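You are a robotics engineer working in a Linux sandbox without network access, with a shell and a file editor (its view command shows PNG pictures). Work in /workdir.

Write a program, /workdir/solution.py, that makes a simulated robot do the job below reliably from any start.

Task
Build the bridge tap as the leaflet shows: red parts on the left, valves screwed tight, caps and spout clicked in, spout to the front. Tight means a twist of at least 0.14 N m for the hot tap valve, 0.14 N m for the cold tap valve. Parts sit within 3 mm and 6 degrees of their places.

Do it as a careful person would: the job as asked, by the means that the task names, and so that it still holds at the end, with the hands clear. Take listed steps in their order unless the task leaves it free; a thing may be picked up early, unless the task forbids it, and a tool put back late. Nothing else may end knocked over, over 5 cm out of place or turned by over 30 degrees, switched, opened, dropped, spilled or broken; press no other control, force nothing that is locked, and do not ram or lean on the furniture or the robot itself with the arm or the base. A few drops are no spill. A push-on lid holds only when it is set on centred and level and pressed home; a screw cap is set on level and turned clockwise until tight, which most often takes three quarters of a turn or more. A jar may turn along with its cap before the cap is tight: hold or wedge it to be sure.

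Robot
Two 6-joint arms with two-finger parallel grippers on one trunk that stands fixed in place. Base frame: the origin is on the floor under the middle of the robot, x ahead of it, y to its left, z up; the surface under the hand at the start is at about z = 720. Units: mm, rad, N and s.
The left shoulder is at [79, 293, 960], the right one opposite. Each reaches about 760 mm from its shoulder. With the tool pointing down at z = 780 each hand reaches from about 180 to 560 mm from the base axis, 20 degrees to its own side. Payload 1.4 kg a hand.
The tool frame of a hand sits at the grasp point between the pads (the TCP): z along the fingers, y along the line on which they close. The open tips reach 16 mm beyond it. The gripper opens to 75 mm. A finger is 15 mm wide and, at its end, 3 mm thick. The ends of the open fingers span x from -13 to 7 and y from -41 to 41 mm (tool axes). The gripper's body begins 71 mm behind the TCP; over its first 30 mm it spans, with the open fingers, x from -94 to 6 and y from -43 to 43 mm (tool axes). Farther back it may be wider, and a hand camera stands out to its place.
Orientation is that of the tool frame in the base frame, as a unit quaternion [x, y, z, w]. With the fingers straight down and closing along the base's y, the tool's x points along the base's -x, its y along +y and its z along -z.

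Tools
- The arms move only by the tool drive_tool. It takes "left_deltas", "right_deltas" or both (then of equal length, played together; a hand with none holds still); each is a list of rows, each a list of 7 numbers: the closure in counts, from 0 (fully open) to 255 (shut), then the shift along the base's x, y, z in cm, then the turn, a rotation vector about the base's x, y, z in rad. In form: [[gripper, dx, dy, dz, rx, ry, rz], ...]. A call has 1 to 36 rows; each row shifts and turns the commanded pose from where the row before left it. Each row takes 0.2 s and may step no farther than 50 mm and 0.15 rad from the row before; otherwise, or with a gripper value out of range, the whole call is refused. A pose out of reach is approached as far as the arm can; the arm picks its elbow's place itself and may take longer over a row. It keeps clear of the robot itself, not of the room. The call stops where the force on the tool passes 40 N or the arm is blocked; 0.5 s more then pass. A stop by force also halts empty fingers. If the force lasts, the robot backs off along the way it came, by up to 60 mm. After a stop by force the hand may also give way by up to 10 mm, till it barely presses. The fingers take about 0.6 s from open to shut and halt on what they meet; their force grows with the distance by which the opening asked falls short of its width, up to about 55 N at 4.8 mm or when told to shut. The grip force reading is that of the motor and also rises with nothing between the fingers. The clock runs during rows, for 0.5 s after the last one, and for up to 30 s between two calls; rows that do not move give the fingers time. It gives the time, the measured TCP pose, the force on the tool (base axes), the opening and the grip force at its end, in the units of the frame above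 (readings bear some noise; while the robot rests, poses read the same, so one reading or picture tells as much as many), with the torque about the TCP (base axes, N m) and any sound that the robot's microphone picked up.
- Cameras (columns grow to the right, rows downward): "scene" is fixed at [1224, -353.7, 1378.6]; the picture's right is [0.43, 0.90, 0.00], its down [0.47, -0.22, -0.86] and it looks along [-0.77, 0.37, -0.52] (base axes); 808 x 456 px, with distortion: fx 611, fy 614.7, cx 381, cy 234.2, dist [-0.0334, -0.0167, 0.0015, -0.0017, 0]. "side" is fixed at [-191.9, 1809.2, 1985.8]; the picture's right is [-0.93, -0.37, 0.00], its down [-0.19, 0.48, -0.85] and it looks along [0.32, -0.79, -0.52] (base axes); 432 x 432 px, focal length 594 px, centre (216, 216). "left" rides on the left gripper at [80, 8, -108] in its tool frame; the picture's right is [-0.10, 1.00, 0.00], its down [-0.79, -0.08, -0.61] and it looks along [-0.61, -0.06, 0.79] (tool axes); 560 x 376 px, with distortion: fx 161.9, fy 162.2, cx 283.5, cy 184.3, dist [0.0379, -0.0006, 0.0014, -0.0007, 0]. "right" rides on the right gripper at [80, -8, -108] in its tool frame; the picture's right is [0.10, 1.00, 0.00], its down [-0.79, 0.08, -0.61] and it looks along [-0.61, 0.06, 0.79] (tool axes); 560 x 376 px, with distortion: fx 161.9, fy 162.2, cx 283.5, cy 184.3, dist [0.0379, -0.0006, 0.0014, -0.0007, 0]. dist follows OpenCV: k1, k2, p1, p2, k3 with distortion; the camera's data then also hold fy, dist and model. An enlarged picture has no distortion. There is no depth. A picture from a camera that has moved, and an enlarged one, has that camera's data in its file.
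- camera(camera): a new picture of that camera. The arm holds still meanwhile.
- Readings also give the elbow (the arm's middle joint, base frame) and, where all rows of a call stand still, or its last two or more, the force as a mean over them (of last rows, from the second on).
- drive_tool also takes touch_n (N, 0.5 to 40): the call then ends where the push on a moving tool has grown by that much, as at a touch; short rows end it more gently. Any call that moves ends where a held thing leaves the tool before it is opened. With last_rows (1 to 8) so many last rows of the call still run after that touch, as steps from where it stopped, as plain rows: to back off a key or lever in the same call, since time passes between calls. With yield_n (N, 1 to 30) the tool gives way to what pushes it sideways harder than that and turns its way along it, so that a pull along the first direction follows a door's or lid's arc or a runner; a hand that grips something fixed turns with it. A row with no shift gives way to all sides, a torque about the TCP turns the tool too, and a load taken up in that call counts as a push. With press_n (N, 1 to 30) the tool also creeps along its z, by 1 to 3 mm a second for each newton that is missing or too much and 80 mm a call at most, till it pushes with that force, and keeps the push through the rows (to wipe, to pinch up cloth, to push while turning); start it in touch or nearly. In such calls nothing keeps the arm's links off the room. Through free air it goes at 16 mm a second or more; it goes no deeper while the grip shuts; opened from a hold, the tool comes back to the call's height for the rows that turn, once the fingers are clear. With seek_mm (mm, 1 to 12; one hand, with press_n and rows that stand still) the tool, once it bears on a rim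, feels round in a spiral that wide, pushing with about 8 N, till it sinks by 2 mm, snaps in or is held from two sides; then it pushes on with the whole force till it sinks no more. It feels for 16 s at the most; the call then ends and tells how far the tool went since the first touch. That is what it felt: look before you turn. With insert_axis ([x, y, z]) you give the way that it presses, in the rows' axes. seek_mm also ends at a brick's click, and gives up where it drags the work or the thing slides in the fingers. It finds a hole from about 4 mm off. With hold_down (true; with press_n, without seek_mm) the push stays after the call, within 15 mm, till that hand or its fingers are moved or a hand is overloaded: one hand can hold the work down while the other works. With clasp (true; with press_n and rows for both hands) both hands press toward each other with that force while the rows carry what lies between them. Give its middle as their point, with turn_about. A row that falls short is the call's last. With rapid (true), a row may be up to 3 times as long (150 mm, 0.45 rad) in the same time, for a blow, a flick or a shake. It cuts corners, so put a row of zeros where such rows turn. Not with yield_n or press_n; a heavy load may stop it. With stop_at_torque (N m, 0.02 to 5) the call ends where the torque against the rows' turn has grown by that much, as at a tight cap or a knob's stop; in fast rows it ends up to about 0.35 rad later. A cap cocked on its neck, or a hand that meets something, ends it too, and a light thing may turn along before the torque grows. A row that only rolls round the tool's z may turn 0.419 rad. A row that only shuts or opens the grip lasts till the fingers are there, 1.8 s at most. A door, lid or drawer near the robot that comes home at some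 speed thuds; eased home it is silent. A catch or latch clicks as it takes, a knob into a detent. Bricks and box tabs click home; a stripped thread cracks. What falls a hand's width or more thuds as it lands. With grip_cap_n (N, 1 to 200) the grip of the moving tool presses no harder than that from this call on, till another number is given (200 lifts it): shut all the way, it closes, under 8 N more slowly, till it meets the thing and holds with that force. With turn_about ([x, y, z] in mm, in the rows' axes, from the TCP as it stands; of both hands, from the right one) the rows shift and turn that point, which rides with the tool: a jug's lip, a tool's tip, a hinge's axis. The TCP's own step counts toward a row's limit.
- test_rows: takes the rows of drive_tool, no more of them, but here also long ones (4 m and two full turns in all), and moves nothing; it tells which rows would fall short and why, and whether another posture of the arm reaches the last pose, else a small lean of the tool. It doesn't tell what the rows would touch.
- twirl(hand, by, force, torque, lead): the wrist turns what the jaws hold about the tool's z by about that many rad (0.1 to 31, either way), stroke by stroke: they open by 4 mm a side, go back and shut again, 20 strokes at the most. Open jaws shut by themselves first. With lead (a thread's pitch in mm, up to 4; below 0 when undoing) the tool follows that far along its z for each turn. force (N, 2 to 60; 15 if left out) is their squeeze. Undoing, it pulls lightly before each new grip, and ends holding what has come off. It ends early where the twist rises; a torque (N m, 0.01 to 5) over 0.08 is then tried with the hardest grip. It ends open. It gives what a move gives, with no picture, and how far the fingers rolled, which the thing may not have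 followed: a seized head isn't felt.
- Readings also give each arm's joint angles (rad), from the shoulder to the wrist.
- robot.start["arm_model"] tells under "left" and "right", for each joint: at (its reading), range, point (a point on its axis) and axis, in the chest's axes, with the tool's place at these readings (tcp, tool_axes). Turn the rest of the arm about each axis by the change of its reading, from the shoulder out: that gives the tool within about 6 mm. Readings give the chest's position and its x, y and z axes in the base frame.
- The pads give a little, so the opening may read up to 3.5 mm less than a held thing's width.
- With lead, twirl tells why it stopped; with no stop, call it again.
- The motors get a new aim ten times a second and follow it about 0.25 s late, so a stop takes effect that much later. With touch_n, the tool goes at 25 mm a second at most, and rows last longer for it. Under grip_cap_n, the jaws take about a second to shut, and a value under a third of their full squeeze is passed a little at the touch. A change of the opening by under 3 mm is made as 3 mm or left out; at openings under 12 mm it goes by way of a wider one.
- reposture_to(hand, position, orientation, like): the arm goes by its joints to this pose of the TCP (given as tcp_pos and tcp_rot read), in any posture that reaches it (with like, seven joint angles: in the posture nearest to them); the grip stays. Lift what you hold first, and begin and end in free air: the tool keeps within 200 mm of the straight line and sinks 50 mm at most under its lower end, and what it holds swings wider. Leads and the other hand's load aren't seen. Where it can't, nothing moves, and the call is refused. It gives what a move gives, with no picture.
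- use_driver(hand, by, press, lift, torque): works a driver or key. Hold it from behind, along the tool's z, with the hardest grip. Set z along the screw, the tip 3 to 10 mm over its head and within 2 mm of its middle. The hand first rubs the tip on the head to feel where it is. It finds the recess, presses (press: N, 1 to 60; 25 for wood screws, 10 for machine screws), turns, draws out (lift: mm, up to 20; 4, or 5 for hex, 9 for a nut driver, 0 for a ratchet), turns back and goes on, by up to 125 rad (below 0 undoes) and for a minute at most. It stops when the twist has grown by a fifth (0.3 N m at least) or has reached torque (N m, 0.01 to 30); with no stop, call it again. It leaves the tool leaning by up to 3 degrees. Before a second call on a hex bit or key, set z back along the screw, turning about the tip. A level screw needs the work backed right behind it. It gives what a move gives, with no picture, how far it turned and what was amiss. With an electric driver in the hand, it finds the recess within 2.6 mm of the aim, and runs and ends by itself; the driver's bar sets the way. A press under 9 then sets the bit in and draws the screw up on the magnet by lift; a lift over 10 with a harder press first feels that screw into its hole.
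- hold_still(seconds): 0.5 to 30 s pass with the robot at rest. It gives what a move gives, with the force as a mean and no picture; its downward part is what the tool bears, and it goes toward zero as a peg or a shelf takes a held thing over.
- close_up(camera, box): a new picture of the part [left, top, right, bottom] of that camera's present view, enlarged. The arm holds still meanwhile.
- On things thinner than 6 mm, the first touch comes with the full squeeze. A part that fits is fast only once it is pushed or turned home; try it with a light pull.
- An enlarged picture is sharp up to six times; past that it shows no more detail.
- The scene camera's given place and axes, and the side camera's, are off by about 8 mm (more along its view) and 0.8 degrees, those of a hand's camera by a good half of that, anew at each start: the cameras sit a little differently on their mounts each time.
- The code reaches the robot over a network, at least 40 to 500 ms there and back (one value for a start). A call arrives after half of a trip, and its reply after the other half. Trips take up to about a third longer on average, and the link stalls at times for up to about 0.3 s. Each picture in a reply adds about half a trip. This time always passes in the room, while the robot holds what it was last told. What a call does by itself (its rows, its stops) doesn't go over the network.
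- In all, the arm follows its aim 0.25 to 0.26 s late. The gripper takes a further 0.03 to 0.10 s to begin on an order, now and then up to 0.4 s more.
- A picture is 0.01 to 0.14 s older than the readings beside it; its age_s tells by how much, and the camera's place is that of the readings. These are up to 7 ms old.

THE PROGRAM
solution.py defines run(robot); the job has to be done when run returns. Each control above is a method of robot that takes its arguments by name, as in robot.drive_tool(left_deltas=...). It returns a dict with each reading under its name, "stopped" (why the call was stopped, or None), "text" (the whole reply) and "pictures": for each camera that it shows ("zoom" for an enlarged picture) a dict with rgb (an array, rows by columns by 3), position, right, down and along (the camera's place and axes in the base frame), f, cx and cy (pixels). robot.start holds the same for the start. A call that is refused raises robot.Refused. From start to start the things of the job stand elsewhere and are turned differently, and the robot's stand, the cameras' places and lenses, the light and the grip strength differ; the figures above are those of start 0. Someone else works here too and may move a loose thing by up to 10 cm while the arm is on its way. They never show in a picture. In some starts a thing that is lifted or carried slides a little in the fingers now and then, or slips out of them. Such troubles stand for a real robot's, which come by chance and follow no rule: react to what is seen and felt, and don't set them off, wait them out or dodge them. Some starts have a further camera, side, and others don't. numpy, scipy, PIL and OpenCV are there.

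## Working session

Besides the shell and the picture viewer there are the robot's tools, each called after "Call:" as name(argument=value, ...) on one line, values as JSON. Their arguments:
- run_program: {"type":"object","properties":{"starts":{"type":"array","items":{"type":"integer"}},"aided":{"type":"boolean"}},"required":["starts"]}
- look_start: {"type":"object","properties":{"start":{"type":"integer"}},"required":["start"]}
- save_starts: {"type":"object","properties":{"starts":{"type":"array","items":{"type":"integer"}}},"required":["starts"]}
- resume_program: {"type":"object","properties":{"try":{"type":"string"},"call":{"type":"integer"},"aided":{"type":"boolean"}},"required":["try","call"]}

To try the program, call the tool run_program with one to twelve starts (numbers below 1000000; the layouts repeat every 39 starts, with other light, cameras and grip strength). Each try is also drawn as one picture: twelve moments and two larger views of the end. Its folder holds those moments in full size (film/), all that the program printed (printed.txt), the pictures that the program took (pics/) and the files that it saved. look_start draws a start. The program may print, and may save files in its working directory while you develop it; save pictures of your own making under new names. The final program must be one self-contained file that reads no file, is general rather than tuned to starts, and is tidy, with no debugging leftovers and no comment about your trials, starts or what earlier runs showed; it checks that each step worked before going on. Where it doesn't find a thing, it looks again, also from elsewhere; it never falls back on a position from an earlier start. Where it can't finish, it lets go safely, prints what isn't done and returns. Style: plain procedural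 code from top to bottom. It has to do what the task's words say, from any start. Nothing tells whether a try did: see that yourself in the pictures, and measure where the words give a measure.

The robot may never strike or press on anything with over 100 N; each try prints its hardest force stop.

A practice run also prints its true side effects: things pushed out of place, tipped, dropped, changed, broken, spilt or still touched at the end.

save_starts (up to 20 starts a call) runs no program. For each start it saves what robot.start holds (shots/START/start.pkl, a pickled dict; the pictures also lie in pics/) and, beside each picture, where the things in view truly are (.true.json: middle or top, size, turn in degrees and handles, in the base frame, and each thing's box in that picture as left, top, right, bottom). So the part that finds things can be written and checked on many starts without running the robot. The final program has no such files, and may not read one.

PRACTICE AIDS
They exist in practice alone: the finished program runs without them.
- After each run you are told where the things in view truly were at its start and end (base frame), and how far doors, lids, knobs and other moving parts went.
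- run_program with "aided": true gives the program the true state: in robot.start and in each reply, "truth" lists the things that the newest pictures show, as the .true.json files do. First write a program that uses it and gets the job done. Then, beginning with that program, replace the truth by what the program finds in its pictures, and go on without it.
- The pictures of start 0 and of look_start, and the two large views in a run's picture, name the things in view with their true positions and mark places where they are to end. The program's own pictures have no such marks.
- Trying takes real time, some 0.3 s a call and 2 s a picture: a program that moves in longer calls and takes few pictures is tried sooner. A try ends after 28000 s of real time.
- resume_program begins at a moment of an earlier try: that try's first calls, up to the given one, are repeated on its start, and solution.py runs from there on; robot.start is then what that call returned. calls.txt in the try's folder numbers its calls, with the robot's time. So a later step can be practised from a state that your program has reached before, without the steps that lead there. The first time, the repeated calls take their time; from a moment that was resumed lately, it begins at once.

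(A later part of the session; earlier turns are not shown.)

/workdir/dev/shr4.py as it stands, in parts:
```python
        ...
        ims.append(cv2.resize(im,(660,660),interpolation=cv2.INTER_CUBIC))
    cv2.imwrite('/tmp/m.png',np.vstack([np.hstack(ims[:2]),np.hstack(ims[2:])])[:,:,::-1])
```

```bash
cd /workdir; ls runs/038_start50 | head; cat runs/038_start50/printed.txt; tail -90 runs/038_start50/calls.txt | cut -c1-220; cat dev/p_main.py
```

```text
calls.txt
film
film.png
pics
printed.txt
solution.py
Not done: the spout is not square.
852 1579.5 s drive_tool
853 1579.5 s close_up
854 1580.2 s close_up
855 1584.8 s drive_tool
856 1591.3 s drive_tool
857 1591.4 s close_up
858 1593.5 s drive_tool
859 1593.5 s close_up
860 1596.0 s drive_tool
861 1597.4 s drive_tool
862 1598.4 s drive_tool
863 1599.9 s drive_tool
864 1604.5 s drive_tool
865 1605.2 s drive_tool
866 1606.2 s drive_tool
867 1609.0 s drive_tool
868 1614.0 s drive_tool
869 1614.1 s close_up
870 1614.6 s close_up
871 1620.7 s drive_tool
872 1624.8 s drive_tool
873 1624.9 s close_up
874 1625.5 s close_up
875 1630.4 s drive_tool
876 1635.8 s drive_tool
877 1635.8 s close_up
878 1636.4 s close_up
879 1642.4 s drive_tool
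880 1642.4 s close_up
881 1644.5 s drive_tool
882 1644.6 s close_up
883 1647.1 s drive_tool
884 1648.5 s drive_tool
885 1649.4 s drive_tool
886 1651.0 s drive_tool
887 1654.5 s drive_tool
888 1655.3 s drive_tool
889 1656.3 s drive_tool
890 1659.0 s drive_tool
891 1665.5 s drive_tool
892 1669.7 s drive_tool
893 1669.7 s close_up
894 1670.4 s close_up
895 1675.0 s drive_tool
896 1681.6 s drive_tool
897 1681.6 s close_up
898 1683.8 s drive_tool
899 1683.8 s close_up
900 1686.3 s drive_tool
901 1687.3 s drive_tool
902 1688.8 s drive_tool
903 1692.8 s drive_tool
904 1693.5 s drive_tool
905 1694.5 s drive_tool
906 1697.3 s drive_tool
907 1703.0 s drive_tool
908 1703.1 s close_up
909 1703.7 s close_up
910 1709.7 s drive_tool
911 1709.8 s close_up
912 1711.8 s drive_tool
913 1711.9 s close_up
914 1714.4 s drive_tool
915 1715.4 s drive_tool
916 1716.9 s drive_tool
917 1721.3 s drive_tool
918 1722.0 s drive_tool
919 1723.0 s drive_tool
920 1725.8 s drive_tool
921 1732.2 s drive_tool
922 1736.4 s drive_tool
923 1736.4 s close_up
924 1736.9 s close_up
925 1741.4 s drive_tool
926 1747.7 s drive_tool
927 1747.7 s close_up
928 1749.8 s drive_tool
929 1749.9 s close_up
930 1752.6 s drive_tool
931 1753.9 s drive_tool
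932 1754.9 s drive_tool
933 1756.4 s drive_tool
934 1761.2 s drive_tool
935 1762.0 s drive_tool
936 1762.9 s drive_tool
937 1765.7 s drive_tool
938 1771.5 s drive_tool
939 1771.6 s close_up
940 1772.2 s close_up
941 1777.9 s drive_tool
from p_start import *

# ---------------------------------------------------------------- the job

def way_out(part, T):
    """The way in which a hand at pose T leaves a seated part."""
    return unit(.3 * Z - T[:3, 2]) if part['sort'] == 'spout' else Z


def leave_seated(arm, part, height):
    """Lets go of a part that is in its seat at about this height, and looks whether it is home."""
    rest = THREAD * (part['sort'] == 'valve')
    let_go(arm, way_out(part, tool(arm)))
    part['T'] = nearest_like(part['kind'], seat_of(part), part['T']) @ pose(height * Z)
    height, seat, share = sight_seated(arm, part)
    for force in (24, 30, 36, 42, 48, 48) if part['sort'] == 'bush' else ():
        if height > (1.2 if force < 40 else 2):
            tamp(arm, part, seat, force)
            height, seat, share = sight_seated(arm, part, drops=np.arange(0, height + 2, 2.5))
    part['seated'] = snapped(part) or share > .25 and abs(height - rest) < 2.6
    if part['seated'] and not rest:
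        part['T'] = nearest_like(part['kind'], seat_of(part), part['T'])
    if part['seated'] and part['sort'] == 'body' and red_ends(arm, seat)[0] < -4:
        part.update(T=seat_of(part) @ spin(np.pi), seated=False)


def install(part):
    """Brings a part to its seat, by as many stages and tries as it takes. Tells whether it is there."""
    last = WORLD['deck'][1, 3]
    for attempt in range(12):
        mark(part['name'])  # dev
        if not is_sure(part) and not survey([part], last) and not survey([part], last, True) and part['T'] is None:
            break
        plan, last = plan_move(part), middle_of(part)[1]
        if plan is None:
            part['failures'] = []
            for other in loose_parts():
                other['T'] = None
            survey(loose_parts(), last)
            continue
        arm = take_turn(plan['arm']['hand'])
        hold = inv(part['T']) @ plan['grip']
        if pick(arm, part, plan['grip'], plan['width']) and (not plan['meeting'] or hand_over(arm, hold, *plan['meeting'])):
            arm, last = partner(arm) if plan['meeting'] else arm, plan['goal'][1, 3]
            if plan['stand']:
                part['moves'] += 1
                put_down(arm, part, plan['stand']['T'], plan['goal'])
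            else:
                height = insert(arm, part, plan['goal'])
                if height is not None:
                    leave_seated(arm, part, height)
        set_aside(arm)
        if part['seated']:
            break
    return part['seated']


def twist_of(part):
    return wrap(heading((inv(seat_of(part)) @ part['T'])[:3, 0]), 2 * np.pi / part['kind']['order'])


def lean_tap(body, tilt):
    """Notes that the body, with all that it bears, leans back by this angle on the rims of its feet."""
    seat = seat_of(body)
    change = turned(seat, tilt * seat[:3, 1], apply(seat, 16 * np.sign(tilt) * X)) @ inv(body['T'])
    for part in WORLD['parts']:
        if part is body or part['base']:
            part['T'] = change @ part['T']


def sight_lean(arm, body):
    """Looks whether the tap stands upright: the spout's weight can keep it leaning on its studs."""
    lean_tap(body, 0)
    borne = [part for part in WORLD['parts'] if part is body or part['base']]
    solids = moved([s for part in borne for s in placed(part)], inv(body['T']))
    view = look(arm, np.concatenate([apply(part['T'], part['kind']['skin'][::9]) for part in borne]))
    T, share = max((seek(solids, body['T'] @ pose(R=rot(Y * tilt)), [view], [3, 3, 3, .004, .03, .004], np.zeros(3), view['hand'])
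                    for tilt in (0, -.045, -.09, .07)), key=lambda f: f[1])
    tilt = rotvec((inv(body['T']) @ T)[:3, :3])[1]
    show(view, [(solids, T)], 'lean %.2f %.1f %s' % (share, np.degrees(tilt), (T - body['T'])[:3, 3].round(1)))  # dev
    lean_tap(body, tilt * (abs(tilt) > .04))
    return abs(tilt) <= .04


def set_square(part):
    """Takes hold of a seated part, turns it back square to the deck, and stands the tap upright by it."""
    T, twist, body = part['T'], twist_of(part), part['base']
    scores, poses = rate_seat(part, surroundings(part))
    h, k = np.unravel_index(scores.argmax(), scores.shape)
    if np.isfinite(scores[h, k]):
        arm, goal = take_turn(list(ARMS)[h]), turned(poses[h, k], T[:3, 2] * twist, T[:3, 3])
        if grasp(arm, part, goal, part['kind']['widths'][k], way_out(part, goal)):
            arm['load'] = None
            glide(arm, seat_of(body) @ inv(body['T']) @ tool(arm), 2, learn=False)
            swing_round(arm, apply(carried(arm), np.zeros(3)), -twist, .02, stop_at_torque=.3)
            let_go(arm, way_out(part, tool(arm)))
            part['T'] = T @ spin(-twist)
            lean_tap(body, 0)
            return
    part['T'] = T


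def square_up(parts):
    """Looks at the finished tap from a distance, and sets right what is not square to the deck."""
    spout = parts[-1]
    for attempt in range(6):
        for part in [part for part in parts[::-1] if not part['square']]:
            side = part['side'] or (-1) ** attempt
            hand, seat = 'left' if side > 0 else 'right', seat_of(part)
            goal = overlook(ARMS[hand], apply(seat, part['kind']['skin'][::5]), seat[:3, 3] + [0, 80 * side, 130])
            if goal is None:
                continue
            arm = take_turn(hand)
            arm['grip'] = 0
            if not travel(arm, goal):
                continue
            if not sight_lean(arm, part['base']):
                spout['square'] = False
                set_square(spout)
            elif sight_seated(arm, part, 300)[2] > .25:
                part['square'] = abs(twist_of(part)) < .055 + .008 * attempt
                if not part['square'] and attempt < 5:
                    set_square(part)


def assemble():
    """Fits the parts in the leaflet's order, as far as it gets."""
    for part in WORLD['parts']:
        for attempt in range(4):
            if not part['seated'] and not install(part):
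                return
            part['tight'] = part['tight'] or screw(part)
        if not part['tight']:
            return
    mark('end')  # dev
    square_up(WORLD['parts'])


def build():
    for arm in ARMS.values():
        park(arm)
        sight_fingers(arm)
    if find_deck() and all(learn_arm(take_turn(hand)) for hand in ARMS):
        mark('calibrated')  # dev
        survey(WORLD['parts'], WORLD['deck'][1, 3] - 1)
        assemble()
    else:
        print('The deck was not found.')


def run(robot):
    set_up_arms(robot)
    set_up_cameras(robot)
    WORLD.update(deck=pose([600, 0, 720 - TABLE]), parts=list_parts(), blocked=[])
    try:
        build()
    except robot.Refused as refusal:
        print('The robot refused a call:', refusal)
        for arm in ARMS.values():
            regain(arm)
    for arm in ARMS.values():
        set_aside(arm)
        park(arm)
    faults = ['the %s is not %s' % (part['name'], state) for part in WORLD['parts']
              for state in [state for state in ('seated', 'tight', 'square') if not part[state]][:1]]
    print('Not done: ' + ', '.join(faults) + '.' if faults else 'The tap is built.')
```

View /workdir/runs/038_start50/film.png

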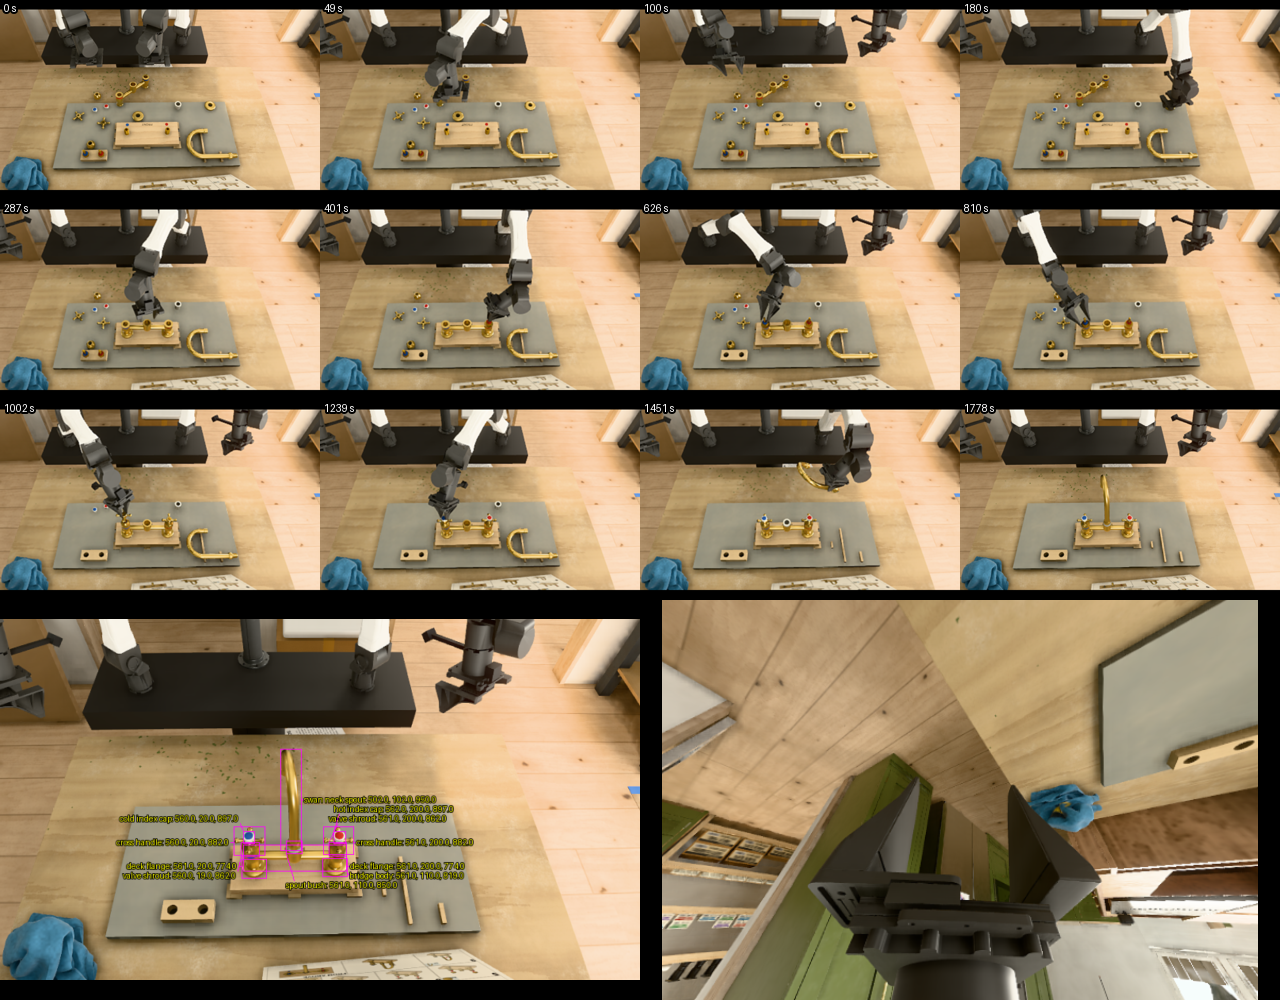

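```bash
cd /workdir; ls runs/038_start50/pics | tail -60 | tr '\n' ' '; cat dev/p_hold.py
```

```text
901_zoom.json 901_zoom.png 903_zoom.json 903_zoom.png 905_zoom.json 905_zoom.png 907_zoom.json 907_zoom.png 909_zoom.json 909_zoom.png 912_zoom.json 912_zoom.png 914_zoom.json 914_zoom.png 915_zoom.json 915_zoom.png 918_zoom.json 918_zoom.png 920_zoom.json 920_zoom.png 931_zoom.json 931_zoom.png 932_zoom.json 932_zoom.png 935_zoom.json 935_zoom.png 936_zoom.json 936_zoom.png 939_zoom.json 939_zoom.png 940_zoom.json 940_zoom.png 942_zoom.json 942_zoom.png 944_zoom.json 944_zoom.png 955_zoom.json 955_zoom.png 956_zoom.json 956_zoom.png 959_zoom.json 959_zoom.png 961_zoom.json 961_zoom.png 971_zoom.json 971_zoom.png 972_zoom.json 972_zoom.png 974_zoom.json 974_zoom.png 976_zoom.json 976_zoom.png 986_zoom.json 986_zoom.png 987_zoom.json 987_zoom.png 990_zoom.json 990_zoom.png 992_zoom.json 992_zoom.png from p_plan import *

# ---------------------------------------------------------------- picking up and letting go

def is_level(T):
    return abs(T[2, 2]) > .9988


def levelled(T, middle):
    return turned(T, swing(T[:3, 2], Z * T[2, 2]), apply(T, middle))


def tints(view):
    """Maps of how yellow, red, blue and green a picture is."""
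    if 'tints' not in view:
        r, g, b = cv2.split(np.log(cv2.GaussianBlur(view['rgb'], (0, 0), 1) + 12))
        view['tints'] = cv2.merge([(g - b) - .6 * (r - g), (r - g) - .6 * (g - b), b - r, g - r])
    return view['tints']


def colours(view, kind, T, screens):
    """For each point of a part that shows: how yellow it is, and whether it is red (1) or blue (-1)."""
    world, eye = apply(T, kind['paint']), view['T'][:3, 3]
    nearer = world + (eye - world) / np.linalg.norm(eye - world, axis=1)[:, None] * 1.5
    shown = in_view(view, world, 2) & ~hidden(moved(kind['solids'], T) + screens, nearer, eye)
    tint = sample(tints(view), project(view, world[None])[0])[0, shown]
    return tint[:, 0], 1. * (tint[:, 1] > .55) - (tint[:, 2] > .4)


def wrong_colour(view, part, T, screens):
    """Whether what is taken for a valve or a cap has the colour of the other one."""
    paint = colours(view, part['kind'], T, screens)[1]
    log('paint', part['name'], paint.sum(), len(paint))  # dev
    return part['sort'] in ('valve', 'cap') and -part['side'] * paint.sum() > .04 * len(paint) + 2


def sight_part(arm, part, radius):
    """Looks at a loose part from where the hand is, and corrects its pose. Tells whether it is there."""
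    kind, T = part['kind'], part['T']
    view = look(arm, apply(T, kind['skin']), radius + 2)
    tilt = .008 if is_level(T) and kind['order'] != 1 else .08
    twists = [T[:3, 2] * a * (3 if kind['order'] == 6 else 1) for a in (-.12, .12)] if kind['order'] > 1 else []
    screens = view['hand'] + hand_solids(partner(arm)) + things(part)
    T, share = seek(kind['solids'], T, [view], [5, 5, 4, tilt, tilt, .1], kind['middle'], screens, radius, twists)
    show(view, [(kind['solids'], T)], '%s %.2f %s' % (part['name'], share, apply(T, kind['middle']) - apply(part['T'], kind['middle'])))  # dev
    moved_by = np.linalg.norm(apply(T, kind['middle']) - apply(part['T'], kind['middle']))
    found = share > (.27 if moved_by < 7 else .36) and not wrong_colour(view, part, T, screens)
    if found:
        part['T'] = T
    return found


def holding(arm):
    """Tells whether the part is still between the fingers. If not, its place is no longer known."""
    if arm['part'] and abs(arm['gap'] - arm['width'] + 1) > 5:
        log('LOST', arm['part']['name'], arm['gap'])  # dev
        arm['part']['T'] = arm['part'] = arm['load'] = None
    return arm['part'] is not None


def grasp(arm, part, goal, width, way):
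    """Comes to a part from the side of way, with the tool at about this pose, and grips it. Tells whether it has it."""
    hold = inv(part['T']) @ goal
    leeway = WIDE if min(room(goal[None], opening(np.array([width + 2])), surroundings(part))) > 0 else NARROW
    arm['grip'], arm['width'] = counts(opening(width, leeway)), width
    if not travel(arm, shifted(goal, RISE * way)):
        part['failures'].append(goal)
        part['evidence'] = 0
        return False
    for radius in (28, 8):
        before = part['T']
        if not sight_part(arm, part, radius):
            part['T'] = None
            return False
        if not part['kind']['order'] in (1, 4):
            part['T'] = nearest_like(part['kind'], part['T'], before)
        goal = part['T'] @ hold
        if radius > 8:
            glide(arm, shifted(goal, 24 * way))
            steer(arm, shifted(goal, 24 * way), (leeway / 7, 4, .03, .045), tries=4)
    glide(arm, shifted(goal, way), 6, learn=False)
    steer(arm, goal, (1.4, 1.4, .03, .045), tries=5)
    held = inv(tool(arm)) @ part['T']
    if np.linalg.norm(apply(tool(arm), PAD) - apply(goal, PAD)) < 5:
        set_gap(arm, 0)
    log('gripped', part['name'], arm['gap'], width)  # dev
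    if abs(arm['gap'] - width + 1) > 4:
        part['failures'].append(goal)
        set_gap(arm, opening(width, leeway))
        glide(arm, shifted(tool(arm), RISE * way), 8, learn=False)
        return False
    arm['part'], arm['held'] = part, shifted(held, -Y * apply(held, apply(hold, PAD))[1])
    arm['load'] = part['kind']['weight'], apply(held, part['kind']['centre'])
    return True


def pick(arm, part, goal, width):
    if grasp(arm, part, goal, width, way_off(goal)):
        part['lay'] = [] if part['T'][2, 2] > .9 else [part['T']]
        glide(arm, shifted(tool(arm), RISE * Z), 8, learn=False)
    return holding(arm)


def carried(arm):
    return tool(arm) @ arm['held']


def sight_held(arm, view, screens, free=True):
    """Corrects the pose of the part in the hand; if it hangs free, it may have slid far."""
    kind, held = arm['part']['kind'], arm['held']
    back = inv(view['tool'])
    own, screens = dict(view, T=back @ view['T']), moved(view['hand'] + screens, back)
    pivot = apply(inv(held), PAD)
    starts = [turned(held, Y * a, PAD) for a in ((0, -.06, .06) if free and kind['order'] == 1 else (0,))]
    held, share, _ = max((fit(kind['solids'], T, [own], [1.5, .5, 1.5, .015, .03, .015], pivot, screens, 12, held)
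                          for T in starts), key=lambda f: f[1])
    if free and share < .5:
        other, better = seek(kind['solids'], held, [own], [3, 1, 3, .03, .15, .03], pivot, screens, 12,
                             [Y * a for a in (-.45, -.3, -.15, .15, .3, .45)])
        if better > share + .06 + np.linalg.norm((other - held)[:3, 3]) / 500:
            held, share = other, better
    arm['held'] = held
    arm['share'] = share  # dev


def check_hold(arm):
    """Looks at how the part sits in the fingers. Tells whether the hand still has it."""
    if holding(arm):
        view = look(arm, apply(carried(arm), arm['part']['kind']['skin']))
        sight_held(arm, view, things())
        show(view, [(arm['part']['kind']['solids'], carried(arm))], 'hold %.2f %s' % (arm['share'], arm['held'][:3, 3].round(1)))  # dev
    return holding(arm)


def let_go(arm, way):
    """Opens the fingers and draws the hand back."""
    leeway = WIDE if min(room(tool(arm)[None], opening(np.array([arm['width']])), things())) > 0 else NARROW
    arm['part']['T'] = carried(arm)
    arm['part'] = arm['load'] = None
    send(arm, [at_rest(arm, arm['q'])])
    set_gap(arm, opening(arm['width'], leeway))
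    glide(arm, shifted(tool(arm), RISE * way), 8, learn=False)


def foot(arm):
    """The point, in the tool's frame, that bears on the work: the held part's lower end, or else the finger tips'."""
    if arm['part']:
        return apply(arm['held'], arm['part']['kind']['tip'])
    return np.array([-6 * np.sign(tool(arm)[2, 0]), 0, 16])


def sink(arm, depth):
    """Lets the shoulder alone take the hand down, so that friction keeps the other joints where they are."""
    shoulder = np.eye(6)[1] * depth / -rates(arm, foot(arm))[2, 1]
    shares = np.r_[np.linspace(0, 1, max(4, int(depth / 2.5)))[1:], 1]
    send(arm, [command(arm, arm['q'] + shoulder * t, np.array([0, 1, 0, .3, 0, 0])) for t in shares])


def put_down(arm, part, stand, goal):
    """Sets the held part down at the pose stand, unless something is in the way there. goal is about where the tool
    ends."""
    if travel(arm, shifted(goal, RISE * Z)) and check_hold(arm):
        goal = nearest_like(part['kind'], stand, carried(arm)) @ inv(arm['held'])
        glide(arm, shifted(goal, 10 * Z), 8)
        steer(arm, shifted(goal, 8 * Z), (5, 4, .03, .08), tries=3)
        sink(arm, min((tool(arm) - goal)[2, 3], 14) + 6)
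        log('put down, over by', (tool(arm) - goal)[2, 3])  # dev
    if holding(arm) and (tool(arm) - goal)[2, 3] > 9 and len(WORLD['blocked']) < 6:
        WORLD['blocked'] += moved([lathe([(0, -20, 0), (35, -20, 0), (35, 10, 0), (0, 10, 0)], seen=False)],
                                  pose(apply(stand, part['kind']['middle'])))
        glide(arm, shifted(tool(arm), RISE * Z), 8, learn=False)
    elif holding(arm):
        let_go(arm, way_off(tool(arm)))
        if not sight_part(arm, part, 20):
            part['T'] = None


# ---------------------------------------------------------------- putting in place

SQUARE = ('handle', 'spout')  # the parts that can turn on their seats, but must stand square
CLICKING = ('cap', 'spout')
THREAD = 5.5  # how high over its seat a valve rests on its thread


def seat_of(part):
    return (part['base']['T'] if part['base'] else WORLD['deck']) @ part['seat']


def nearest_like(kind, seat, T):
    """Of the poses that come to the same as the seat, the one nearest to T."""
    own = inv(seat) @ T
    angle = heading((rot(swing(own[:3, 2], Z)) @ own[:3, :3])[:, 0])
    return seat @ spin(angle - wrap(angle, 2 * np.pi / kind['order']) if kind['order'] in (1, 4) else angle)


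def work_under(part):
    """The seated parts that show where a part's seat is, and their solids in the seat's frame."""
    under = [p for p in WORLD['parts'] if p['seated'] and p is not part and (p is part['base'] or p['base'] is part['base'])]
    solids = [s for p in under for s in placed(p)] + ([] if part['base'] else moved(DECK, WORLD['deck']))
    return under, moved(solids, inv(seat_of(part)))


def find_work(view, part, seat, screens, doubt):
    """The pose of a part's seat in a picture, sought near the given one and, failing that, farther off."""
    under, work = work_under(part)
    screens = screens + things(part, *under)[len(DECK) - 1:]
    T, share = seek(work, seat, [view], [doubt] * 3 + [.004] * 3, np.zeros(3), screens, 2 * doubt)
    if share < .42:
        other, better = seek(work, seat, [view], [5, 5, 5, .004, .004, .02], np.zeros(3), screens, 30)
        if better > share + .08:
            T, share = other, better
    view['share'] = share  # dev
    return T


def height_seen(arm, seat, T, play):
    """How high a part at pose T stands over its seat. A picture tells distance badly, so the part is moved along the
    line of sight toward the seat's axis: the more, the less play (mm) it has round that axis."""
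    off, sight = (T - seat)[:3, 3], unit(T[:3, 3] - apply(tool(arm), arm['lens'][:3, 3]))
    return off[2] - sight[2] * (off[:2] @ sight[:2]) / (sight[:2] @ sight[:2] + (play / 2.5) ** 2)


def sight_seat(arm, part, seat, doubt, free=True):
    """One picture of the held part and the work under it. Corrects the part's pose in the hand (but not the entered
    spout's, of which only a plain tube shows); gives the seat's."""
    kind = part['kind']
    near = kind['skin'][kind['skin'][:, 2] < 72]
    view = look(arm, np.r_[apply(carried(arm), near), apply(shifted(seat, -12 * Z), near)], 6)
    if free or part['sort'] != 'spout':
        sight_held(arm, view, moved(work_under(part)[1], seat), free)
    T = find_work(view, part, seat, view['hand'] + moved(kind['solids'], carried(arm)), doubt)
    show(view, [(work_under(part)[1], T), (kind['solids'], carried(arm))], 'seat %.2f %s held %.2f %s at %s' % (view['share'], (T - seat)[:3, 3].round(1), arm['share'], arm['held'][:3, 3].round(1), (inv(T) @ carried(arm))[:3, 3].round(1)))  # dev
    return T


def sight_seated(arm, part, up_to=72, drops=(0,)):
    """Looks at a part that was left on its seat, up to a height on it; it may have sunk by any of the drops. Gives its
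    height over the seat, the seat's pose and the share of its outline found."""
    kind, seat = part['kind'], seat_of(part)
    near = kind['skin'][kind['skin'][:, 2] < up_to]
    view = look(arm, np.r_[apply(part['T'], near), apply(shifted(seat, -20 * Z), near)], 8)
    S = find_work(view, part, seat, view['hand'] + placed(part), 3)
    prior = shifted(part['T'], (S - seat)[:3, 3])
    screens = view['hand'] + moved(work_under(part)[1], S)
    play, turns = (.15, [0, -20, 20]) if kind['order'] == 6 else (.6, [0, -8, 8, -16, 16] if part['sort'] in SQUARE else [0])
    starts = [prior @ pose(-drop * Z) @ spin(a) for a in np.radians(turns) for drop in drops]
    tilt = .05 if part['sort'] == 'bush' else .004
    T, share, _ = max((fit(kind['solids'], T, [view], [play, play, 2, tilt, tilt, .2], None, screens, 10) for T in starts),
                      key=lambda f: f[1])
    show(view, [(work_under(part)[1], S), (kind['solids'], T)], 'seated %.2f %.2f off %s h %.1f yaw %.1f' % (view['share'], share, (S - seat)[:3, 3].round(1), height_seen(arm, S, T, .5), np.degrees(heading((inv(S) @ T)[:3, 0]))))  # dev
    height = height_seen(arm, S, T, .5)
    part['T'] = seat_of(part) @ pose(max(height, 0) * Z) @ spin(heading((inv(S) @ T)[:3, 0]))
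    return height, S, share


def height_over(arm, seat):
    return (inv(seat) @ carried(arm))[2, 3]


def line_up(arm, part, seat, beyond):
    """Brings the held part just over where it enters, or by beyond (mm) farther from the camera, guided by pictures.
    Gives the seat as last seen, or None."""
    kind = part['kind']
    turn = .006 if part['name'] == 'body' else .03 if kind['order'] in (1, 4) else .2
    hover = 6 + .6 * kind['weight']
    for attempt in range(18):
        if not holding(arm):
            break
        seat = sight_seat(arm, part, seat, 1.5 if attempt else 4)
        now = carried(arm)
        sight = unit((seat[:3, 3] - apply(tool(arm), arm['lens'][:3, 3])) * [1, 1, 0])
        entry = shifted(nearest_like(kind, seat, now), kind['entry'] * seat[:3, 2] + beyond * sight)
        tip = foot(arm)
        way = rates(arm, tip)[:3, 1]
        way = way / -way[2]
        off = apply(now, kind['tip']) - apply(entry, kind['tip'])
        aside, askew = np.linalg.norm(off + way * off[2]), np.abs(rotvec(entry[:3, :3] @ now[:3, :3].T))
        log('line up', attempt, 'off', (off + way * off[2])[:2], off[2], 'tilt', rotvec(entry[:3, :3] @ now[:3, :3].T) * 57.3)  # dev
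        slack = 1 + .07 * attempt
        if aside < .4 * kind['catch'] * slack and off[2] < hover + 5 and (askew < slack * np.array([.03, .03, 1.5 * turn])).all():
            return seat
        goal = shifted(entry, -hover * way) @ inv(arm['held'])
        if not np.isfinite(joints(arm, goal)).all():
            break
        if off[2] < 0 and aside > kind['catch']:
            glide(arm, shifted(tool(arm), (10 - off[2]) * Z), 6, learn=False)
        elif off[2] > hover + 7:
            steer(arm, shifted(goal, (off[2] - hover) * Z), (2, 5, .03, 2 * turn), tip, tries=2)
            glide(arm, goal, 6)
        steer(arm, goal, (kind['catch'] * .35, 3.5, .024, turn), tip, way, 3)


def press(arm, depth, force, circle=0):
    """Pushes straight down by up to depth (mm) with about this force (N), and eases off. With circle (mm) the wrist
    meanwhile goes round in a widening spiral."""
    tip = foot(arm)
    J = rates(arm, tip)
    down = np.linalg.solve(J, np.r_[-depth * Z, 0, 0, 0])
    push, side = -force * np.r_[Z, np.cross(tool(arm)[:3, :3] @ tip, Z)], np.array([0, 1, 1, 1, 0, 0.])
    ramp = np.linspace(0, 1, 3 + int(force / 8))[1:]
    aims = [command(arm, arm['q'] + down * share, side, share * push) for share in np.r_[ramp, 1, 1]]
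    for t in np.linspace(0, 1, 16) if circle else ():
        way = np.array([np.cos(4 * np.pi * t), np.sin(4 * np.pi * t)])
        wrist, shake = np.zeros(6), side.copy()
        wrist[3:5] = np.linalg.solve(J[:2, 3:5], way)
        shake[3:5] = np.clip(2 * wrist[3:5] * np.linalg.norm(J[:2, 3:5], axis=0), -1, 1)
        aims.append(command(arm, arm['q'] + down + wrist * circle * (.4 + .6 * t), shake, push))
    aims += [command(arm, arm['q'] + down, 0, share * push) for share in np.r_[ramp[-2::-1], 0, 0]]
    log('press', depth, force, circle)  # dev
    send(arm, aims)


def off_axis(arm, seat):
    return np.linalg.norm((inv(seat) @ carried(arm))[:2, 3])


def snapped(part):
    return part['sort'] in CLICKING and WORLD['clicked']


def enter(arm, part, seat):
    """Lowers the lined-up part into its seat's mouth. Gives the seat as last seen, or None if it did not go in."""
    inside = part['kind']['entry'] - 3.3
    sink(arm, height_over(arm, seat) - inside + 3.7)
    for force, circle in ((3, 1), (5, 2), (0, 0)):
        if not holding(arm):
            break
        seat = sight_seat(arm, part, seat, 2.5, False)
        if off_axis(arm, seat) > 9 and not snapped(part):
            break
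        if height_seen(arm, seat, carried(arm), 1.5) < inside or snapped(part):
            return seat
        if force:
            press(arm, 3, force, circle)


def push_home(arm, part, seat):
    """Takes the entered part down its seat, with no more force than it needs. Gives the height at which it can be let
    go, or None."""
    sort = part['sort']
    rest = THREAD if sort == 'valve' else 0
    if height_over(arm, seat) > rest + 7 and sort != 'bush' and not snapped(part):
        glide(arm, shifted(nearest_like(part['kind'], seat, carried(arm)), (rest + 2) * Z) @ inv(arm['held']), 3.5, False)
    if not snapped(part):
        sink(arm, min(height_over(arm, seat) - rest, 6) + 4)
    forces = (10, 16, 22) if sort == 'bush' else (10, 16, 22, 28, 34, 40, 46, 46) if sort in CLICKING else (3, 5, 8, 12, 18)
    for attempt, force in enumerate(forces + (0,)):
        if not holding(arm):
            break
        seat = sight_seat(arm, part, seat, 3, False)
        height = height_seen(arm, seat, carried(arm), .6) - rest
        if snapped(part) or sort not in CLICKING and -6 < height < (2 if sort == 'valve' or attempt > 2 else 1):
            return rest
        if height < -6:
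            break
        if not force and height < (1.5 if sort in CLICKING else 22 if sort == 'bush' else 5):
            return rest + max(height, 0)
        if force:
            press(arm, np.clip(height, 0, 8) + 1, force, 1.2 * (height > 3.5 and force < 20))


def insert(arm, part, goal):
    """Carries the held part over its seat and puts it in. goal is about where the tool ends. Gives the height at which
    it can be let go, or None if it is not in."""
    kind = part['kind']
    if not travel(arm, shifted(goal, (kind['clear'] + 18) * Z)):
        part['failures'].append(goal)
        return None
    WORLD['clicked'] = False
    for beyond in np.array([0, 0, 1, -1, 2, -2]) * min(kind['catch'], 2):
        seat = line_up(arm, part, seat_of(part), beyond)
        mark('lined ' + part['name'])  # dev
        if seat is None:
            break
        seat = enter(arm, part, seat)
        height = None if seat is None else push_home(arm, part, seat)
        if height is not None:
            return height
        if holding(arm):
            glide(arm, shifted(tool(arm), (kind['entry'] + 10 - height_over(arm, seat_of(part))) * Z), 5, learn=False)
    if holding(arm):
        glide(arm, shifted(tool(arm), (kind['clear'] + 18 - height_over(arm, seat_of(part))) * Z), 6, learn=False)
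        part['failures'].append(goal)


def tamp(arm, part, seat, force):
    """Presses the bush, which stands in its seat, farther in with the finger tips on its rim."""
    T, tip, height = tool(arm), foot(arm), (part['T'] - seat_of(part))[2, 3]
    goal = shifted(T, seat[:3, 3] + (height + part['kind']['skin'][:, 2].max() + 6) * Z - apply(T, tip))
    arm['grip'] = counts(21)
    glide(arm, shifted(goal, 3 * Z), 6)
    steer(arm, goal, (1.3, 2, .04, .2), tip, tries=5)
    sink(arm, 9)
    press(arm, min(height, 12) + 1, force)
    glide(arm, shifted(tool(arm), 25 * Z), 6, learn=False)
```

```bash
cd /workdir; cat dev/p_work.py dev/p_arm.py; cat dev/hooks.py; cat res.sh
```

```text
from p_hold import *

# ---------------------------------------------------------------- screwing

STEM, NUT = 33, 12.5  # how high over a valve's seat the pads take its stem, and its nut
TIGHT = .35  # N m


def round_valve(seat, height, azimuth, pitch):
    return tool_pose(seat[:3, 3] + height * Z, azimuth, pitch) @ pose(-PAD)


def plan_strokes(part):
    """The hand and the tool's lean that give the longest stroke round a valve, and the azimuths of its ends."""
    seat, solids, angles = seat_of(part), surroundings(part), np.radians(np.arange(-120, 121, 5))
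    plans = []
    for (hand, arm), pitch in itertools.product(ARMS.items(), np.radians(np.arange(25, 71, 5))):
        good = np.ones(len(angles), bool)
        for height, gap in ((STEM + 6, 26.), (NUT, 42.)):
            poses = np.array([round_valve(seat, height, a, pitch) for a in angles])
            q = joints(arm, poses)
            good &= (comfort(q) > -6) & (q[:, 2] > -.52) & (room(poses, np.full(len(poses), gap), solids)[1] > 2)
        for usable, run in itertools.groupby(range(len(angles)), good.__getitem__):
            run = list(run)
            spare = max(0, len(run) - 27) // 2
            if usable:
                plans.append((min(len(run), 27) + .2 * spare - 6 * pitch, hand, pitch, angles[run[-1] - spare], angles[run[0] + spare]))
    return max(plans)[1:] if plans else None


def swing_round(arm, axis, angle, pace, **options):
    """Takes the tool round the upright axis through a point."""
    T = tool(arm)
    poses = np.array([turned(T, Z * angle * t, axis) for t in eased(int(abs(angle) / pace) + 2)])
    return follow(arm, joints(arm, poses), False, **options)


def azimuth_of(arm):
    return heading(tool(arm)[:3, 1]) - np.pi / 2


def swing_open(arm, seat, height, pitch, start, end):
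    """Takes the open fingers round the valve's stem from one azimuth to another."""
    poses = [round_valve(seat, STEM + height, start + (end - start) * t, pitch) for t in eased(int(abs(end - start) / .12) + 2)]
    follow(arm, joints(arm, np.array(poses)))


def run_down(arm, part, pitch, first, last):
    """Turns the valve in by its stem, stroke by stroke. Tells whether it came down to its seat."""
    heights = []
    while len(heights) < 30:
        height, seat, _ = sight_seated(arm, part)
        height = np.clip(height, 0, THREAD + 2)
        heights.append(height)
        if max(heights[-2:]) < .7 or len(heights) > 4 and heights[-5] - height < .5:
            break
        steer(arm, round_valve(seat, STEM + height, first, pitch), (2.2, 3, .035, .08), tries=4)
        set_gap(arm, 0)
        if arm['gap'] < 3:
            part.update(seated=False, T=None)
            return False
        swing_round(arm, seat[:3, 3], last - first, .085, push=np.r_[-1.5 * Z, 0, 0, 0])
        set_gap(arm, 24)
        swing_open(arm, seat, height, pitch, last, first)
    return heights[-1] < 1.5


def tighten(arm, part, pitch, first, last):
    """Turns the valve by the flats of its nut till the torque stops it and it goes no farther."""
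    flats, middle, stops = np.pi / 6, (first + last) / 2 + .15, 0
    set_gap(arm, 42)
    for attempt in range(10):
        height, seat, _ = sight_seated(arm, part)
        goal = round_valve(seat, NUT + max(height, 0), middle + wrap(heading(part['T'][:3, 0]) + flats - middle, np.pi / 3), pitch)
        if np.linalg.norm((tool(arm) - goal)[:3, 3]) > 6 or abs(azimuth_of(arm) - heading(goal[:3, 2])) > .06:
            glide(arm, shifted(goal, 7 * Z))
            steer(arm, shifted(goal, 7 * Z), (2, 3, .03, .05), tries=3)
            glide(arm, goal, 4, learn=False)
        steer(arm, goal, (1.6, 1.6, .03, .04), tries=5)
        set_gap(arm, 0)
        gap, before, stopped = arm['gap'], azimuth_of(arm), False
        if gap > 24.6:
            flats += np.pi / 6
        elif gap > 20:
            swing_round(arm, seat[:3, 3], -.5, .016, stop_at_torque=TIGHT)
            stopped = 'torque' in str(WORLD['stopped'])
        gone = before - azimuth_of(arm)
        log('tighten gap', gap, 'stopped', stopped, 'gone', np.degrees(gone))  # dev
        set_gap(arm, 42)
        stops += stopped
        if stopped and stops > 1 and gone < .06:
            return sight_seated(arm, part)[0] < 1.2
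    return False


def screw(part):
    """Screws a valve that rests on its thread down and tight. Tells whether it is."""
    mark('screw ' + part['name'])  # dev
    strokes = plan_strokes(part)
    if strokes is None:
        return False
    hand, pitch, first, last = strokes
    log('strokes', hand, np.degrees([pitch, first, last]))  # dev
    arm, middle = take_turn(hand), (first + last) / 2
    arm['grip'] = counts(24)
    if not travel(arm, round_valve(seat_of(part), STEM + 50, middle, pitch)):
        return False
    height, seat, _ = sight_seated(arm, part)
    height = np.clip(height, 0, THREAD + 2)
    glide(arm, round_valve(seat, STEM + height, middle, pitch), 6)
    swing_open(arm, seat, height, pitch, middle, first)
    done = run_down(arm, part, pitch, first, last) and tighten(arm, part, pitch, first, last)
    set_gap(arm, 42)
    glide(arm, shifted(tool(arm), 65 * Z), 8, learn=False)
    return done
from p_fit import *

# ---------------------------------------------------------------- the arms

# Joints: yaw, shoulder, elbow, wrist pitch, wrist yaw, roll. At zero the upper arm stands up and the tool points down.
LINKS = np.array([[20, 0, 0], [0, 0, 264], [245, 0, 60], [0, 0, -74], [0, 0, 0], [-44, 0, -166.3]])
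AXES = np.array([Z, Y, Y, Y, X, Z])
LOWEST = np.array([-2.58, -1.53, -1.53, -3.10, -1.53, -2.05])
HIGHEST = np.array([2.58, 2.05, 1.48, -.035, 1.53, 2.05])
ZERO = np.array([0, 0, 1, 1, 1, 0]) * np.pi / 2
SIGNS = dict(left=np.array([-1, 1, 1, 1, 1, 1]), right=np.array([1, 1, 1, 1, -1, -1]))
FRICTION = np.array([.009, .0035, .012, .012, .0145, .0135])  # by how much a sliding joint trails its command
LEVERAGE = np.array([0, 5.5e-5, 1.3e-5, 7e-5, 0, 0])  # and how much more for each mm that the hand stands out from it
DROOP = np.array([.0008, .003, .003, .001, -.001, .0008])
STIFFNESS = np.array([80, 80, 80, 10, 10, 10]) * 1000.0
FLIP = np.diag([-1., 1, -1])

ARMS = {}
WORLD = dict(clicked=False, stopped=None)


def forward(arm, q):
    """The tool's pose for these joints, and how its point and turn change with each."""
    R, p, points, axes = np.eye(3), arm['hub'], [], []
    for angle, axis, link in zip(q, AXES, LINKS):
        points.append(p)
        axes.append(R @ axis)
        R = R @ rot(axis * angle)
        p = p + R @ link
    return pose(p, R @ FLIP), np.c_[np.cross(axes, p - np.array(points)), axes].T


def inverse(arm, T):
    """The joints for one pose or many; not a number where the arm is too short."""
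    R = T[..., :3, :3] @ FLIP
    w = T[..., :3, 3] - R @ LINKS[5] - arm['hub']
    yaw = np.arctan2(w[..., 1], w[..., 0])
    c, s = np.cos(yaw)[..., None], np.sin(yaw)[..., None]
    ahead, aside = c * R[..., 0, :] + s * R[..., 1, :], c * R[..., 1, :] - s * R[..., 0, :]
    pitch = wrap(np.arctan2(ahead[..., 2], R[..., 2, 2]) + 1) - 1
    r = np.hypot(w[..., 0], w[..., 1]) - LINKS[0, 0] - LINKS[3, 2] * np.sin(pitch)
    z = w[..., 2] - LINKS[3, 2] * np.cos(pitch)
    upper, fore = LINKS[1, 2], np.linalg.norm(LINKS[2])
    with np.errstate(invalid='ignore'):
        bend = np.arccos((r * r + z * z - upper ** 2 - fore ** 2) / (2 * upper * fore))
    shoulder = np.arctan2(r, z) - np.arctan2(fore * np.sin(bend), upper + fore * np.cos(bend))
    elbow = bend - np.arctan2(LINKS[2, 0], LINKS[2, 2])
    return np.stack([yaw, shoulder, elbow, pitch - shoulder - elbow, -np.arcsin(np.clip(aside[..., 2], -1, 1)),
                     np.arctan2(aside[..., 0], aside[..., 1])], -1)


def listen(reply):
    """Notes whether a part has snapped home, or popped out again."""
    for line in reply['text'].split('\n'):
        for sound in re.findall('snap|click|pop', line.partition('heard')[2]):
            WORLD['clicked'] = sound != 'pop'
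    return reply


def take_readings(reply):
    for hand, arm in ARMS.items():
        q = (np.array(reply[hand + '_joint angles'])[[0, 1, 3, 4, 5, 6]] - ZERO) * SIGNS[hand]
        T, J = forward(arm, q)
        arm['q'] = q + np.linalg.pinv(J[:3]) @ (reply[hand + '_tcp_pos'] - T[:3, 3])
        arm['gap'] = reply[hand + '_finger_gap']
        arm['force'] = np.r_[reply[hand + '_contact_force'], reply[hand + '_torque']]
    WORLD['reply'] = listen(reply)
    return reply


def set_up_arms(robot):
    WORLD['robot'] = robot
    chest = np.array(robot.start['chest position'], float)
    for hand, y in (('left', 300), ('right', -300)):
        ARMS[hand] = dict(hand=hand, hub=chest.round() + [60, y, 0], grip=0, slack=np.zeros((2, 6)), load=None)
    take_readings(robot.start)
    for arm in ARMS.values():
        arm['aim'] = forward(arm, arm['q'])[0]


def send(arm, aims, **options):
    """Plays commanded joint sets, one a row (more rows where a step is too long). Tells whether all were played."""
    rows, last = [], arm['aim']
    for q in aims:
        T = forward(arm, np.clip(q, LOWEST + .005, HIGHEST - .005))[0]
        shift, turn = T[:3, 3] - last[:3, 3], rotvec(T[:3, :3] @ last[:3, :3].T)
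        count = int(max(np.linalg.norm(shift) / 49, np.linalg.norm(turn) / .147)) + 1
        rows += [[arm['grip']] + (np.r_[shift / 10, turn] / count).tolist()] * count
        last = T
    arm['aim'] = last
    for part in np.array_split(rows, (len(rows) + 35) // 36):
        part = [[int(row[0])] + row[1:].tolist() for row in part]
        reply = take_readings(WORLD['robot'].drive_tool(**{arm['hand'] + '_deltas': part}, **options))
        WORLD['stopped'] = reply['stopped']
        if reply['stopped'] or 'out of reach' in reply['text']:
            regain(arm)
            return False
    return True


def regain(arm):
    """After a stop or a row that fell short, gives the arm a known command again."""
    T = forward(arm, np.clip(at_rest(arm, arm['q']), LOWEST + .005, HIGHEST - .005))[0]
    try:
        reply = take_readings(WORLD['robot'].reposture_to(
            hand=arm['hand'], position=T[:3, 3].tolist(), orientation=Rotation.from_matrix(T[:3, :3]).as_quat().tolist(),
            like=list(WORLD['reply'][arm['hand'] + '_joint angles'])))
        arm['aim'] = forward(arm, arm['q'])[0] if reply['stopped'] else T
    except WORLD['robot'].Refused:
        arm['aim'] = forward(arm, arm['q'])[0]


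def command(arm, q, side=0, push=np.zeros(6)):
    """What to command so that the joints come to q, each sliding to the given side (0: at rest) against its friction,
    while the tool bears its load and puts a force and torque (N, N mm) on the work."""
    T, J = forward(arm, q)
    load = np.zeros(6)
    if arm['load']:
        weight, centre = arm['load']
        load = weight * J.T @ np.r_[Z, np.cross(T[:3, :3] @ centre, Z)] / STIFFNESS
    levers = J.T @ np.r_[Z, np.cross(T[:3, :3] @ [-44, 0, -110], Z)]
    band = FRICTION + LEVERAGE * np.abs(levers) + .06 * np.abs(load) + (arm['slack'][0] - arm['slack'][1]) / 2
    return q - DROOP + arm['slack'].mean(0) + side * band + load + J.T @ push / STIFFNESS


def at_rest(arm, q):
    """The command that leaves the joints at q. Under a load it lets friction bear a share, to stay near the tool."""
    lead = np.linalg.norm((forward(arm, command(arm, q))[0] - forward(arm, q)[0])[:3, 3])
    return command(arm, q, np.clip((lead - 35) / 30, 0, .75) * np.array([0, 1, .4, .5, 0, 0]))


def follow(arm, path, learn=True, push=np.zeros(6), **options):
    """Takes the joints through a path, and learns their friction from where they end."""
    if not np.isfinite(path).all():
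        return False
    side, last, aims = np.zeros(6), arm['q'], []
    for q in path:
        side = np.clip(side + (q - last) / .0012, -1, 1)
        aims.append(command(arm, q, side, push))
        last = q
    before = arm['q']  # dev
    done = send(arm, aims + aims[-1:] * 2 + [at_rest(arm, last)], **options)
    trace(arm, before, last, side, aims[-1], learn, len(aims))  # dev
    if done and learn:
        miss = np.clip(last - arm['q'], -.012, .012) * .2
        arm['slack'] = np.clip(arm['slack'] + miss * np.array([side > .99, side < -.99]), -.012, .012)
    return done


def eased(count):
    t = np.arange(1, count + 1) / count
    return t * t * (3 - 2 * t)
import numpy as np, os, pickle, cv2, time
S=dict(calls=0,n=0,file=None,t=0,quiet=False)
np.set_printoptions(precision=2,suppress=True,linewidth=200)
def log(*a):
    if S['quiet']: return
    s='[%d %.0f] '%(S['calls'],S['t'])+' '.join(('%.2f'%x if isinstance(x,(float,np.floating)) else str(x)) for x in a)
    if S['file']: S['file'].write(s+'\n');S['file'].flush()
    else: print(s)
def show(view,items,label):
    S['n']+=1;log('#%d'%S['n'],label)
    if not S['file']: return
    import dbg
    os.makedirs('v',exist_ok=True)
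    im=np.ascontiguousarray(dbg.draw(view,items,view.get('hand',()) if 'fingers' not in label else (),gap=7)[::-1,::-1])
    for c,w in(((0,0,0),3),((255,255,255),1)): cv2.putText(im,'%d %s'%(S['n'],label),(3,14),0,.45,c,w)
    cv2.imwrite('v/%03d.jpg'%S['n'],im[:,:,::-1],[1,88])
    keep={k:v for k,v in view.items() if k in('T','f','c','q','tool','gap')};keep['call']=S['calls']
    pickle.dump((dict(keep,png=cv2.imencode('.png',view['rgb'].astype(np.uint8))[1]),[T for _,T in items],label),open('v/%03d.pkl'%S['n'],'wb'))
def trace(arm,before,goal,side,aim,learn,rows):
    if S['file']:
        with open('trace.pkl','ab') as f: pickle.dump(dict(call=S['calls'],hand=arm['hand'],before=before,goal=goal,side=side,aim=aim,learn=learn,rows=rows,q=arm['q'],load=arm['load'],part=arm.get('part') and arm['part']['name'],slack=arm['slack'],force=arm['force']),f)
def mark(tag):
    import p_arm,p_parts
    log('MARK',tag,'cpu %.0f'%time.process_time())
    if not S['file']: return
    os.makedirs('m',exist_ok=True)
    W={k:v for k,v in p_arm.WORLD.items() if k not in('robot','reply','views')}
    class P(pickle.Pickler):
        def persistent_id(s,o):
            for k,v in p_parts.KINDS.items():
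                if o is v: return k
    with open('m/%04d.pkl'%S['calls'],'wb') as f: P(f).dump((W,p_arm.ARMS,S['n'],tag))
def restore(path,robot=None):
    import p_arm,p_parts
    class U(pickle.Unpickler):
        def persistent_load(s,k): return p_parts.KINDS[k]
    W,A,S['n'],tag=U(open(path,'rb')).load()
    [(p.setdefault('rest',[]),p.setdefault('lay',[])) for p in W['parts']]
    p_arm.WORLD.update(W,robot=robot);p_arm.ARMS.update(A);[a.update(aim0=a['aim']) for a in A.values()];S['calls']=int(os.path.basename(path)[:4])
SEEN={}
def watch(truth):
    import p_arm
    held=[a['part']['sort'] for a in p_arm.ARMS.values() if a.get('part')]
    out=[]
    for t in (truth['things'] if isinstance(truth,dict) else truth):
        if 'centre' not in t: continue
        n=t['name'];p=np.array(list(t['centre'])+[t.get('tilt',0)],float)
        if any(h in n for h in held): continue
        twin=any(w in n for w in('flange','shroud','handle'))
        old=SEEN.setdefault(n,[])
        d=[np.abs(p-o).max() for o in old]
        if d and min(d)>1.5: out.append('%s %s y%.0f'%(n,p.round(1),t.get('yaw',0)))
        if not d or min(d)>1.5: SEEN[n]=old+[p] if twin else [p]
    if out: log('TRUTH',*out)
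class Proxy:
    def __init__(s,robot): s.r=robot;s.start=robot.start;s.Refused=robot.Refused;S['file']=open('log.txt','w');S['truth']=robot.start.get('truth')
    def __getattr__(s,k):
        f=getattr(s.r,k)
        def call(**o):
            r=f(**o);S['calls']+=1;S['t']=r.get('time_s',S['t'])
            if 'truth' in r and r['truth']: S['truth']=r['truth'];watch(r['truth'])
            extra=[l for l in r['text'].split('\n') if 'reach' in l or not l.startswith(('left','right','chest','time','stops so far'))]
            if k!='close_up' and (extra or r.get('stopped')): log('REPLY',extra,[r[h+x] for h in('left','right') for x in('_contact_force','_torque')] if r.get('stopped') else '',[x for x in r if 'sound' in x])
            return r
        return call
#!/bin/bash
# res.sh RUN_START CALL [python statements]  -> writes solution.py that resumes from a mark
cat > /workdir/solution.py <<X
import sys; sys.path.insert(0,'/workdir/dev')
import hooks
from p_main import *
def P(name): return [p for p in WORLD['parts'] if p['name']==name][0]
def run(robot):
    robot=hooks.Proxy(robot)
    hooks.restore('/workdir/runs/$1/m/$(printf %04d $2).pkl',robot)
    take_readings(robot.start)
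    ${3:-assemble()}
    for arm in ARMS.values():
        set_aside(arm);park(arm)
    print([(p['name'],k) for p in WORLD['parts'] for k in('seated','tight','square') if not p.get(k,1)])
X
```

```bash
cd /workdir; ls runs/038_start50/pics | grep png | sort -n | tail -42 | tr '\n' ' '; F=$(ls runs/038_start50/pics | grep png | sort -n | tail -32 | sed 's#^#runs/038_start50/pics/#'); python3 - <<E
import cv2,numpy as np
fs="""$F""".split()
ims=[]
for f in fs:
    im=cv2.imread(f)[::-1,::-1]
    h,w=im.shape[:2];s=230/max(h,w);im=cv2.resize(im,(int(w*s),int(h*s)),interpolation=cv2.INTER_AREA)
    c=np.zeros((230,230,3),np.uint8);c[:im.shape[0],:im.shape[1]]=im
    cv2.putText(c,f.split('/')[-1][:-9],(3,14),0,.5,(255,255,255),1);ims.append(c)
rows=[np.hstack(ims[i:i+8]) for i in range(0,32,8)]
cv2.imwrite('/tmp/m.png',np.vstack(rows))
E
```

```text
871_zoom.png 873_zoom.png 875_zoom.png 877_zoom.png 881_zoom.png 885_zoom.png 889_zoom.png 893_zoom.png 897_zoom.png 899_zoom.png 901_zoom.png 903_zoom.png 905_zoom.png 907_zoom.png 909_zoom.png 912_zoom.png 914_zoom.png 915_zoom.png 918_zoom.png 920_zoom.png 931_zoom.png 932_zoom.png 935_zoom.png 936_zoom.png 939_zoom.png 940_zoom.png 942_zoom.png 944_zoom.png 955_zoom.png 956_zoom.png 959_zoom.png 961_zoom.png 971_zoom.png 972_zoom.png 974_zoom.png 976_zoom.png 986_zoom.png 987_zoom.png 990_zoom.png 992_zoom.png 1002_zoom.png 1003_zoom.png 
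```

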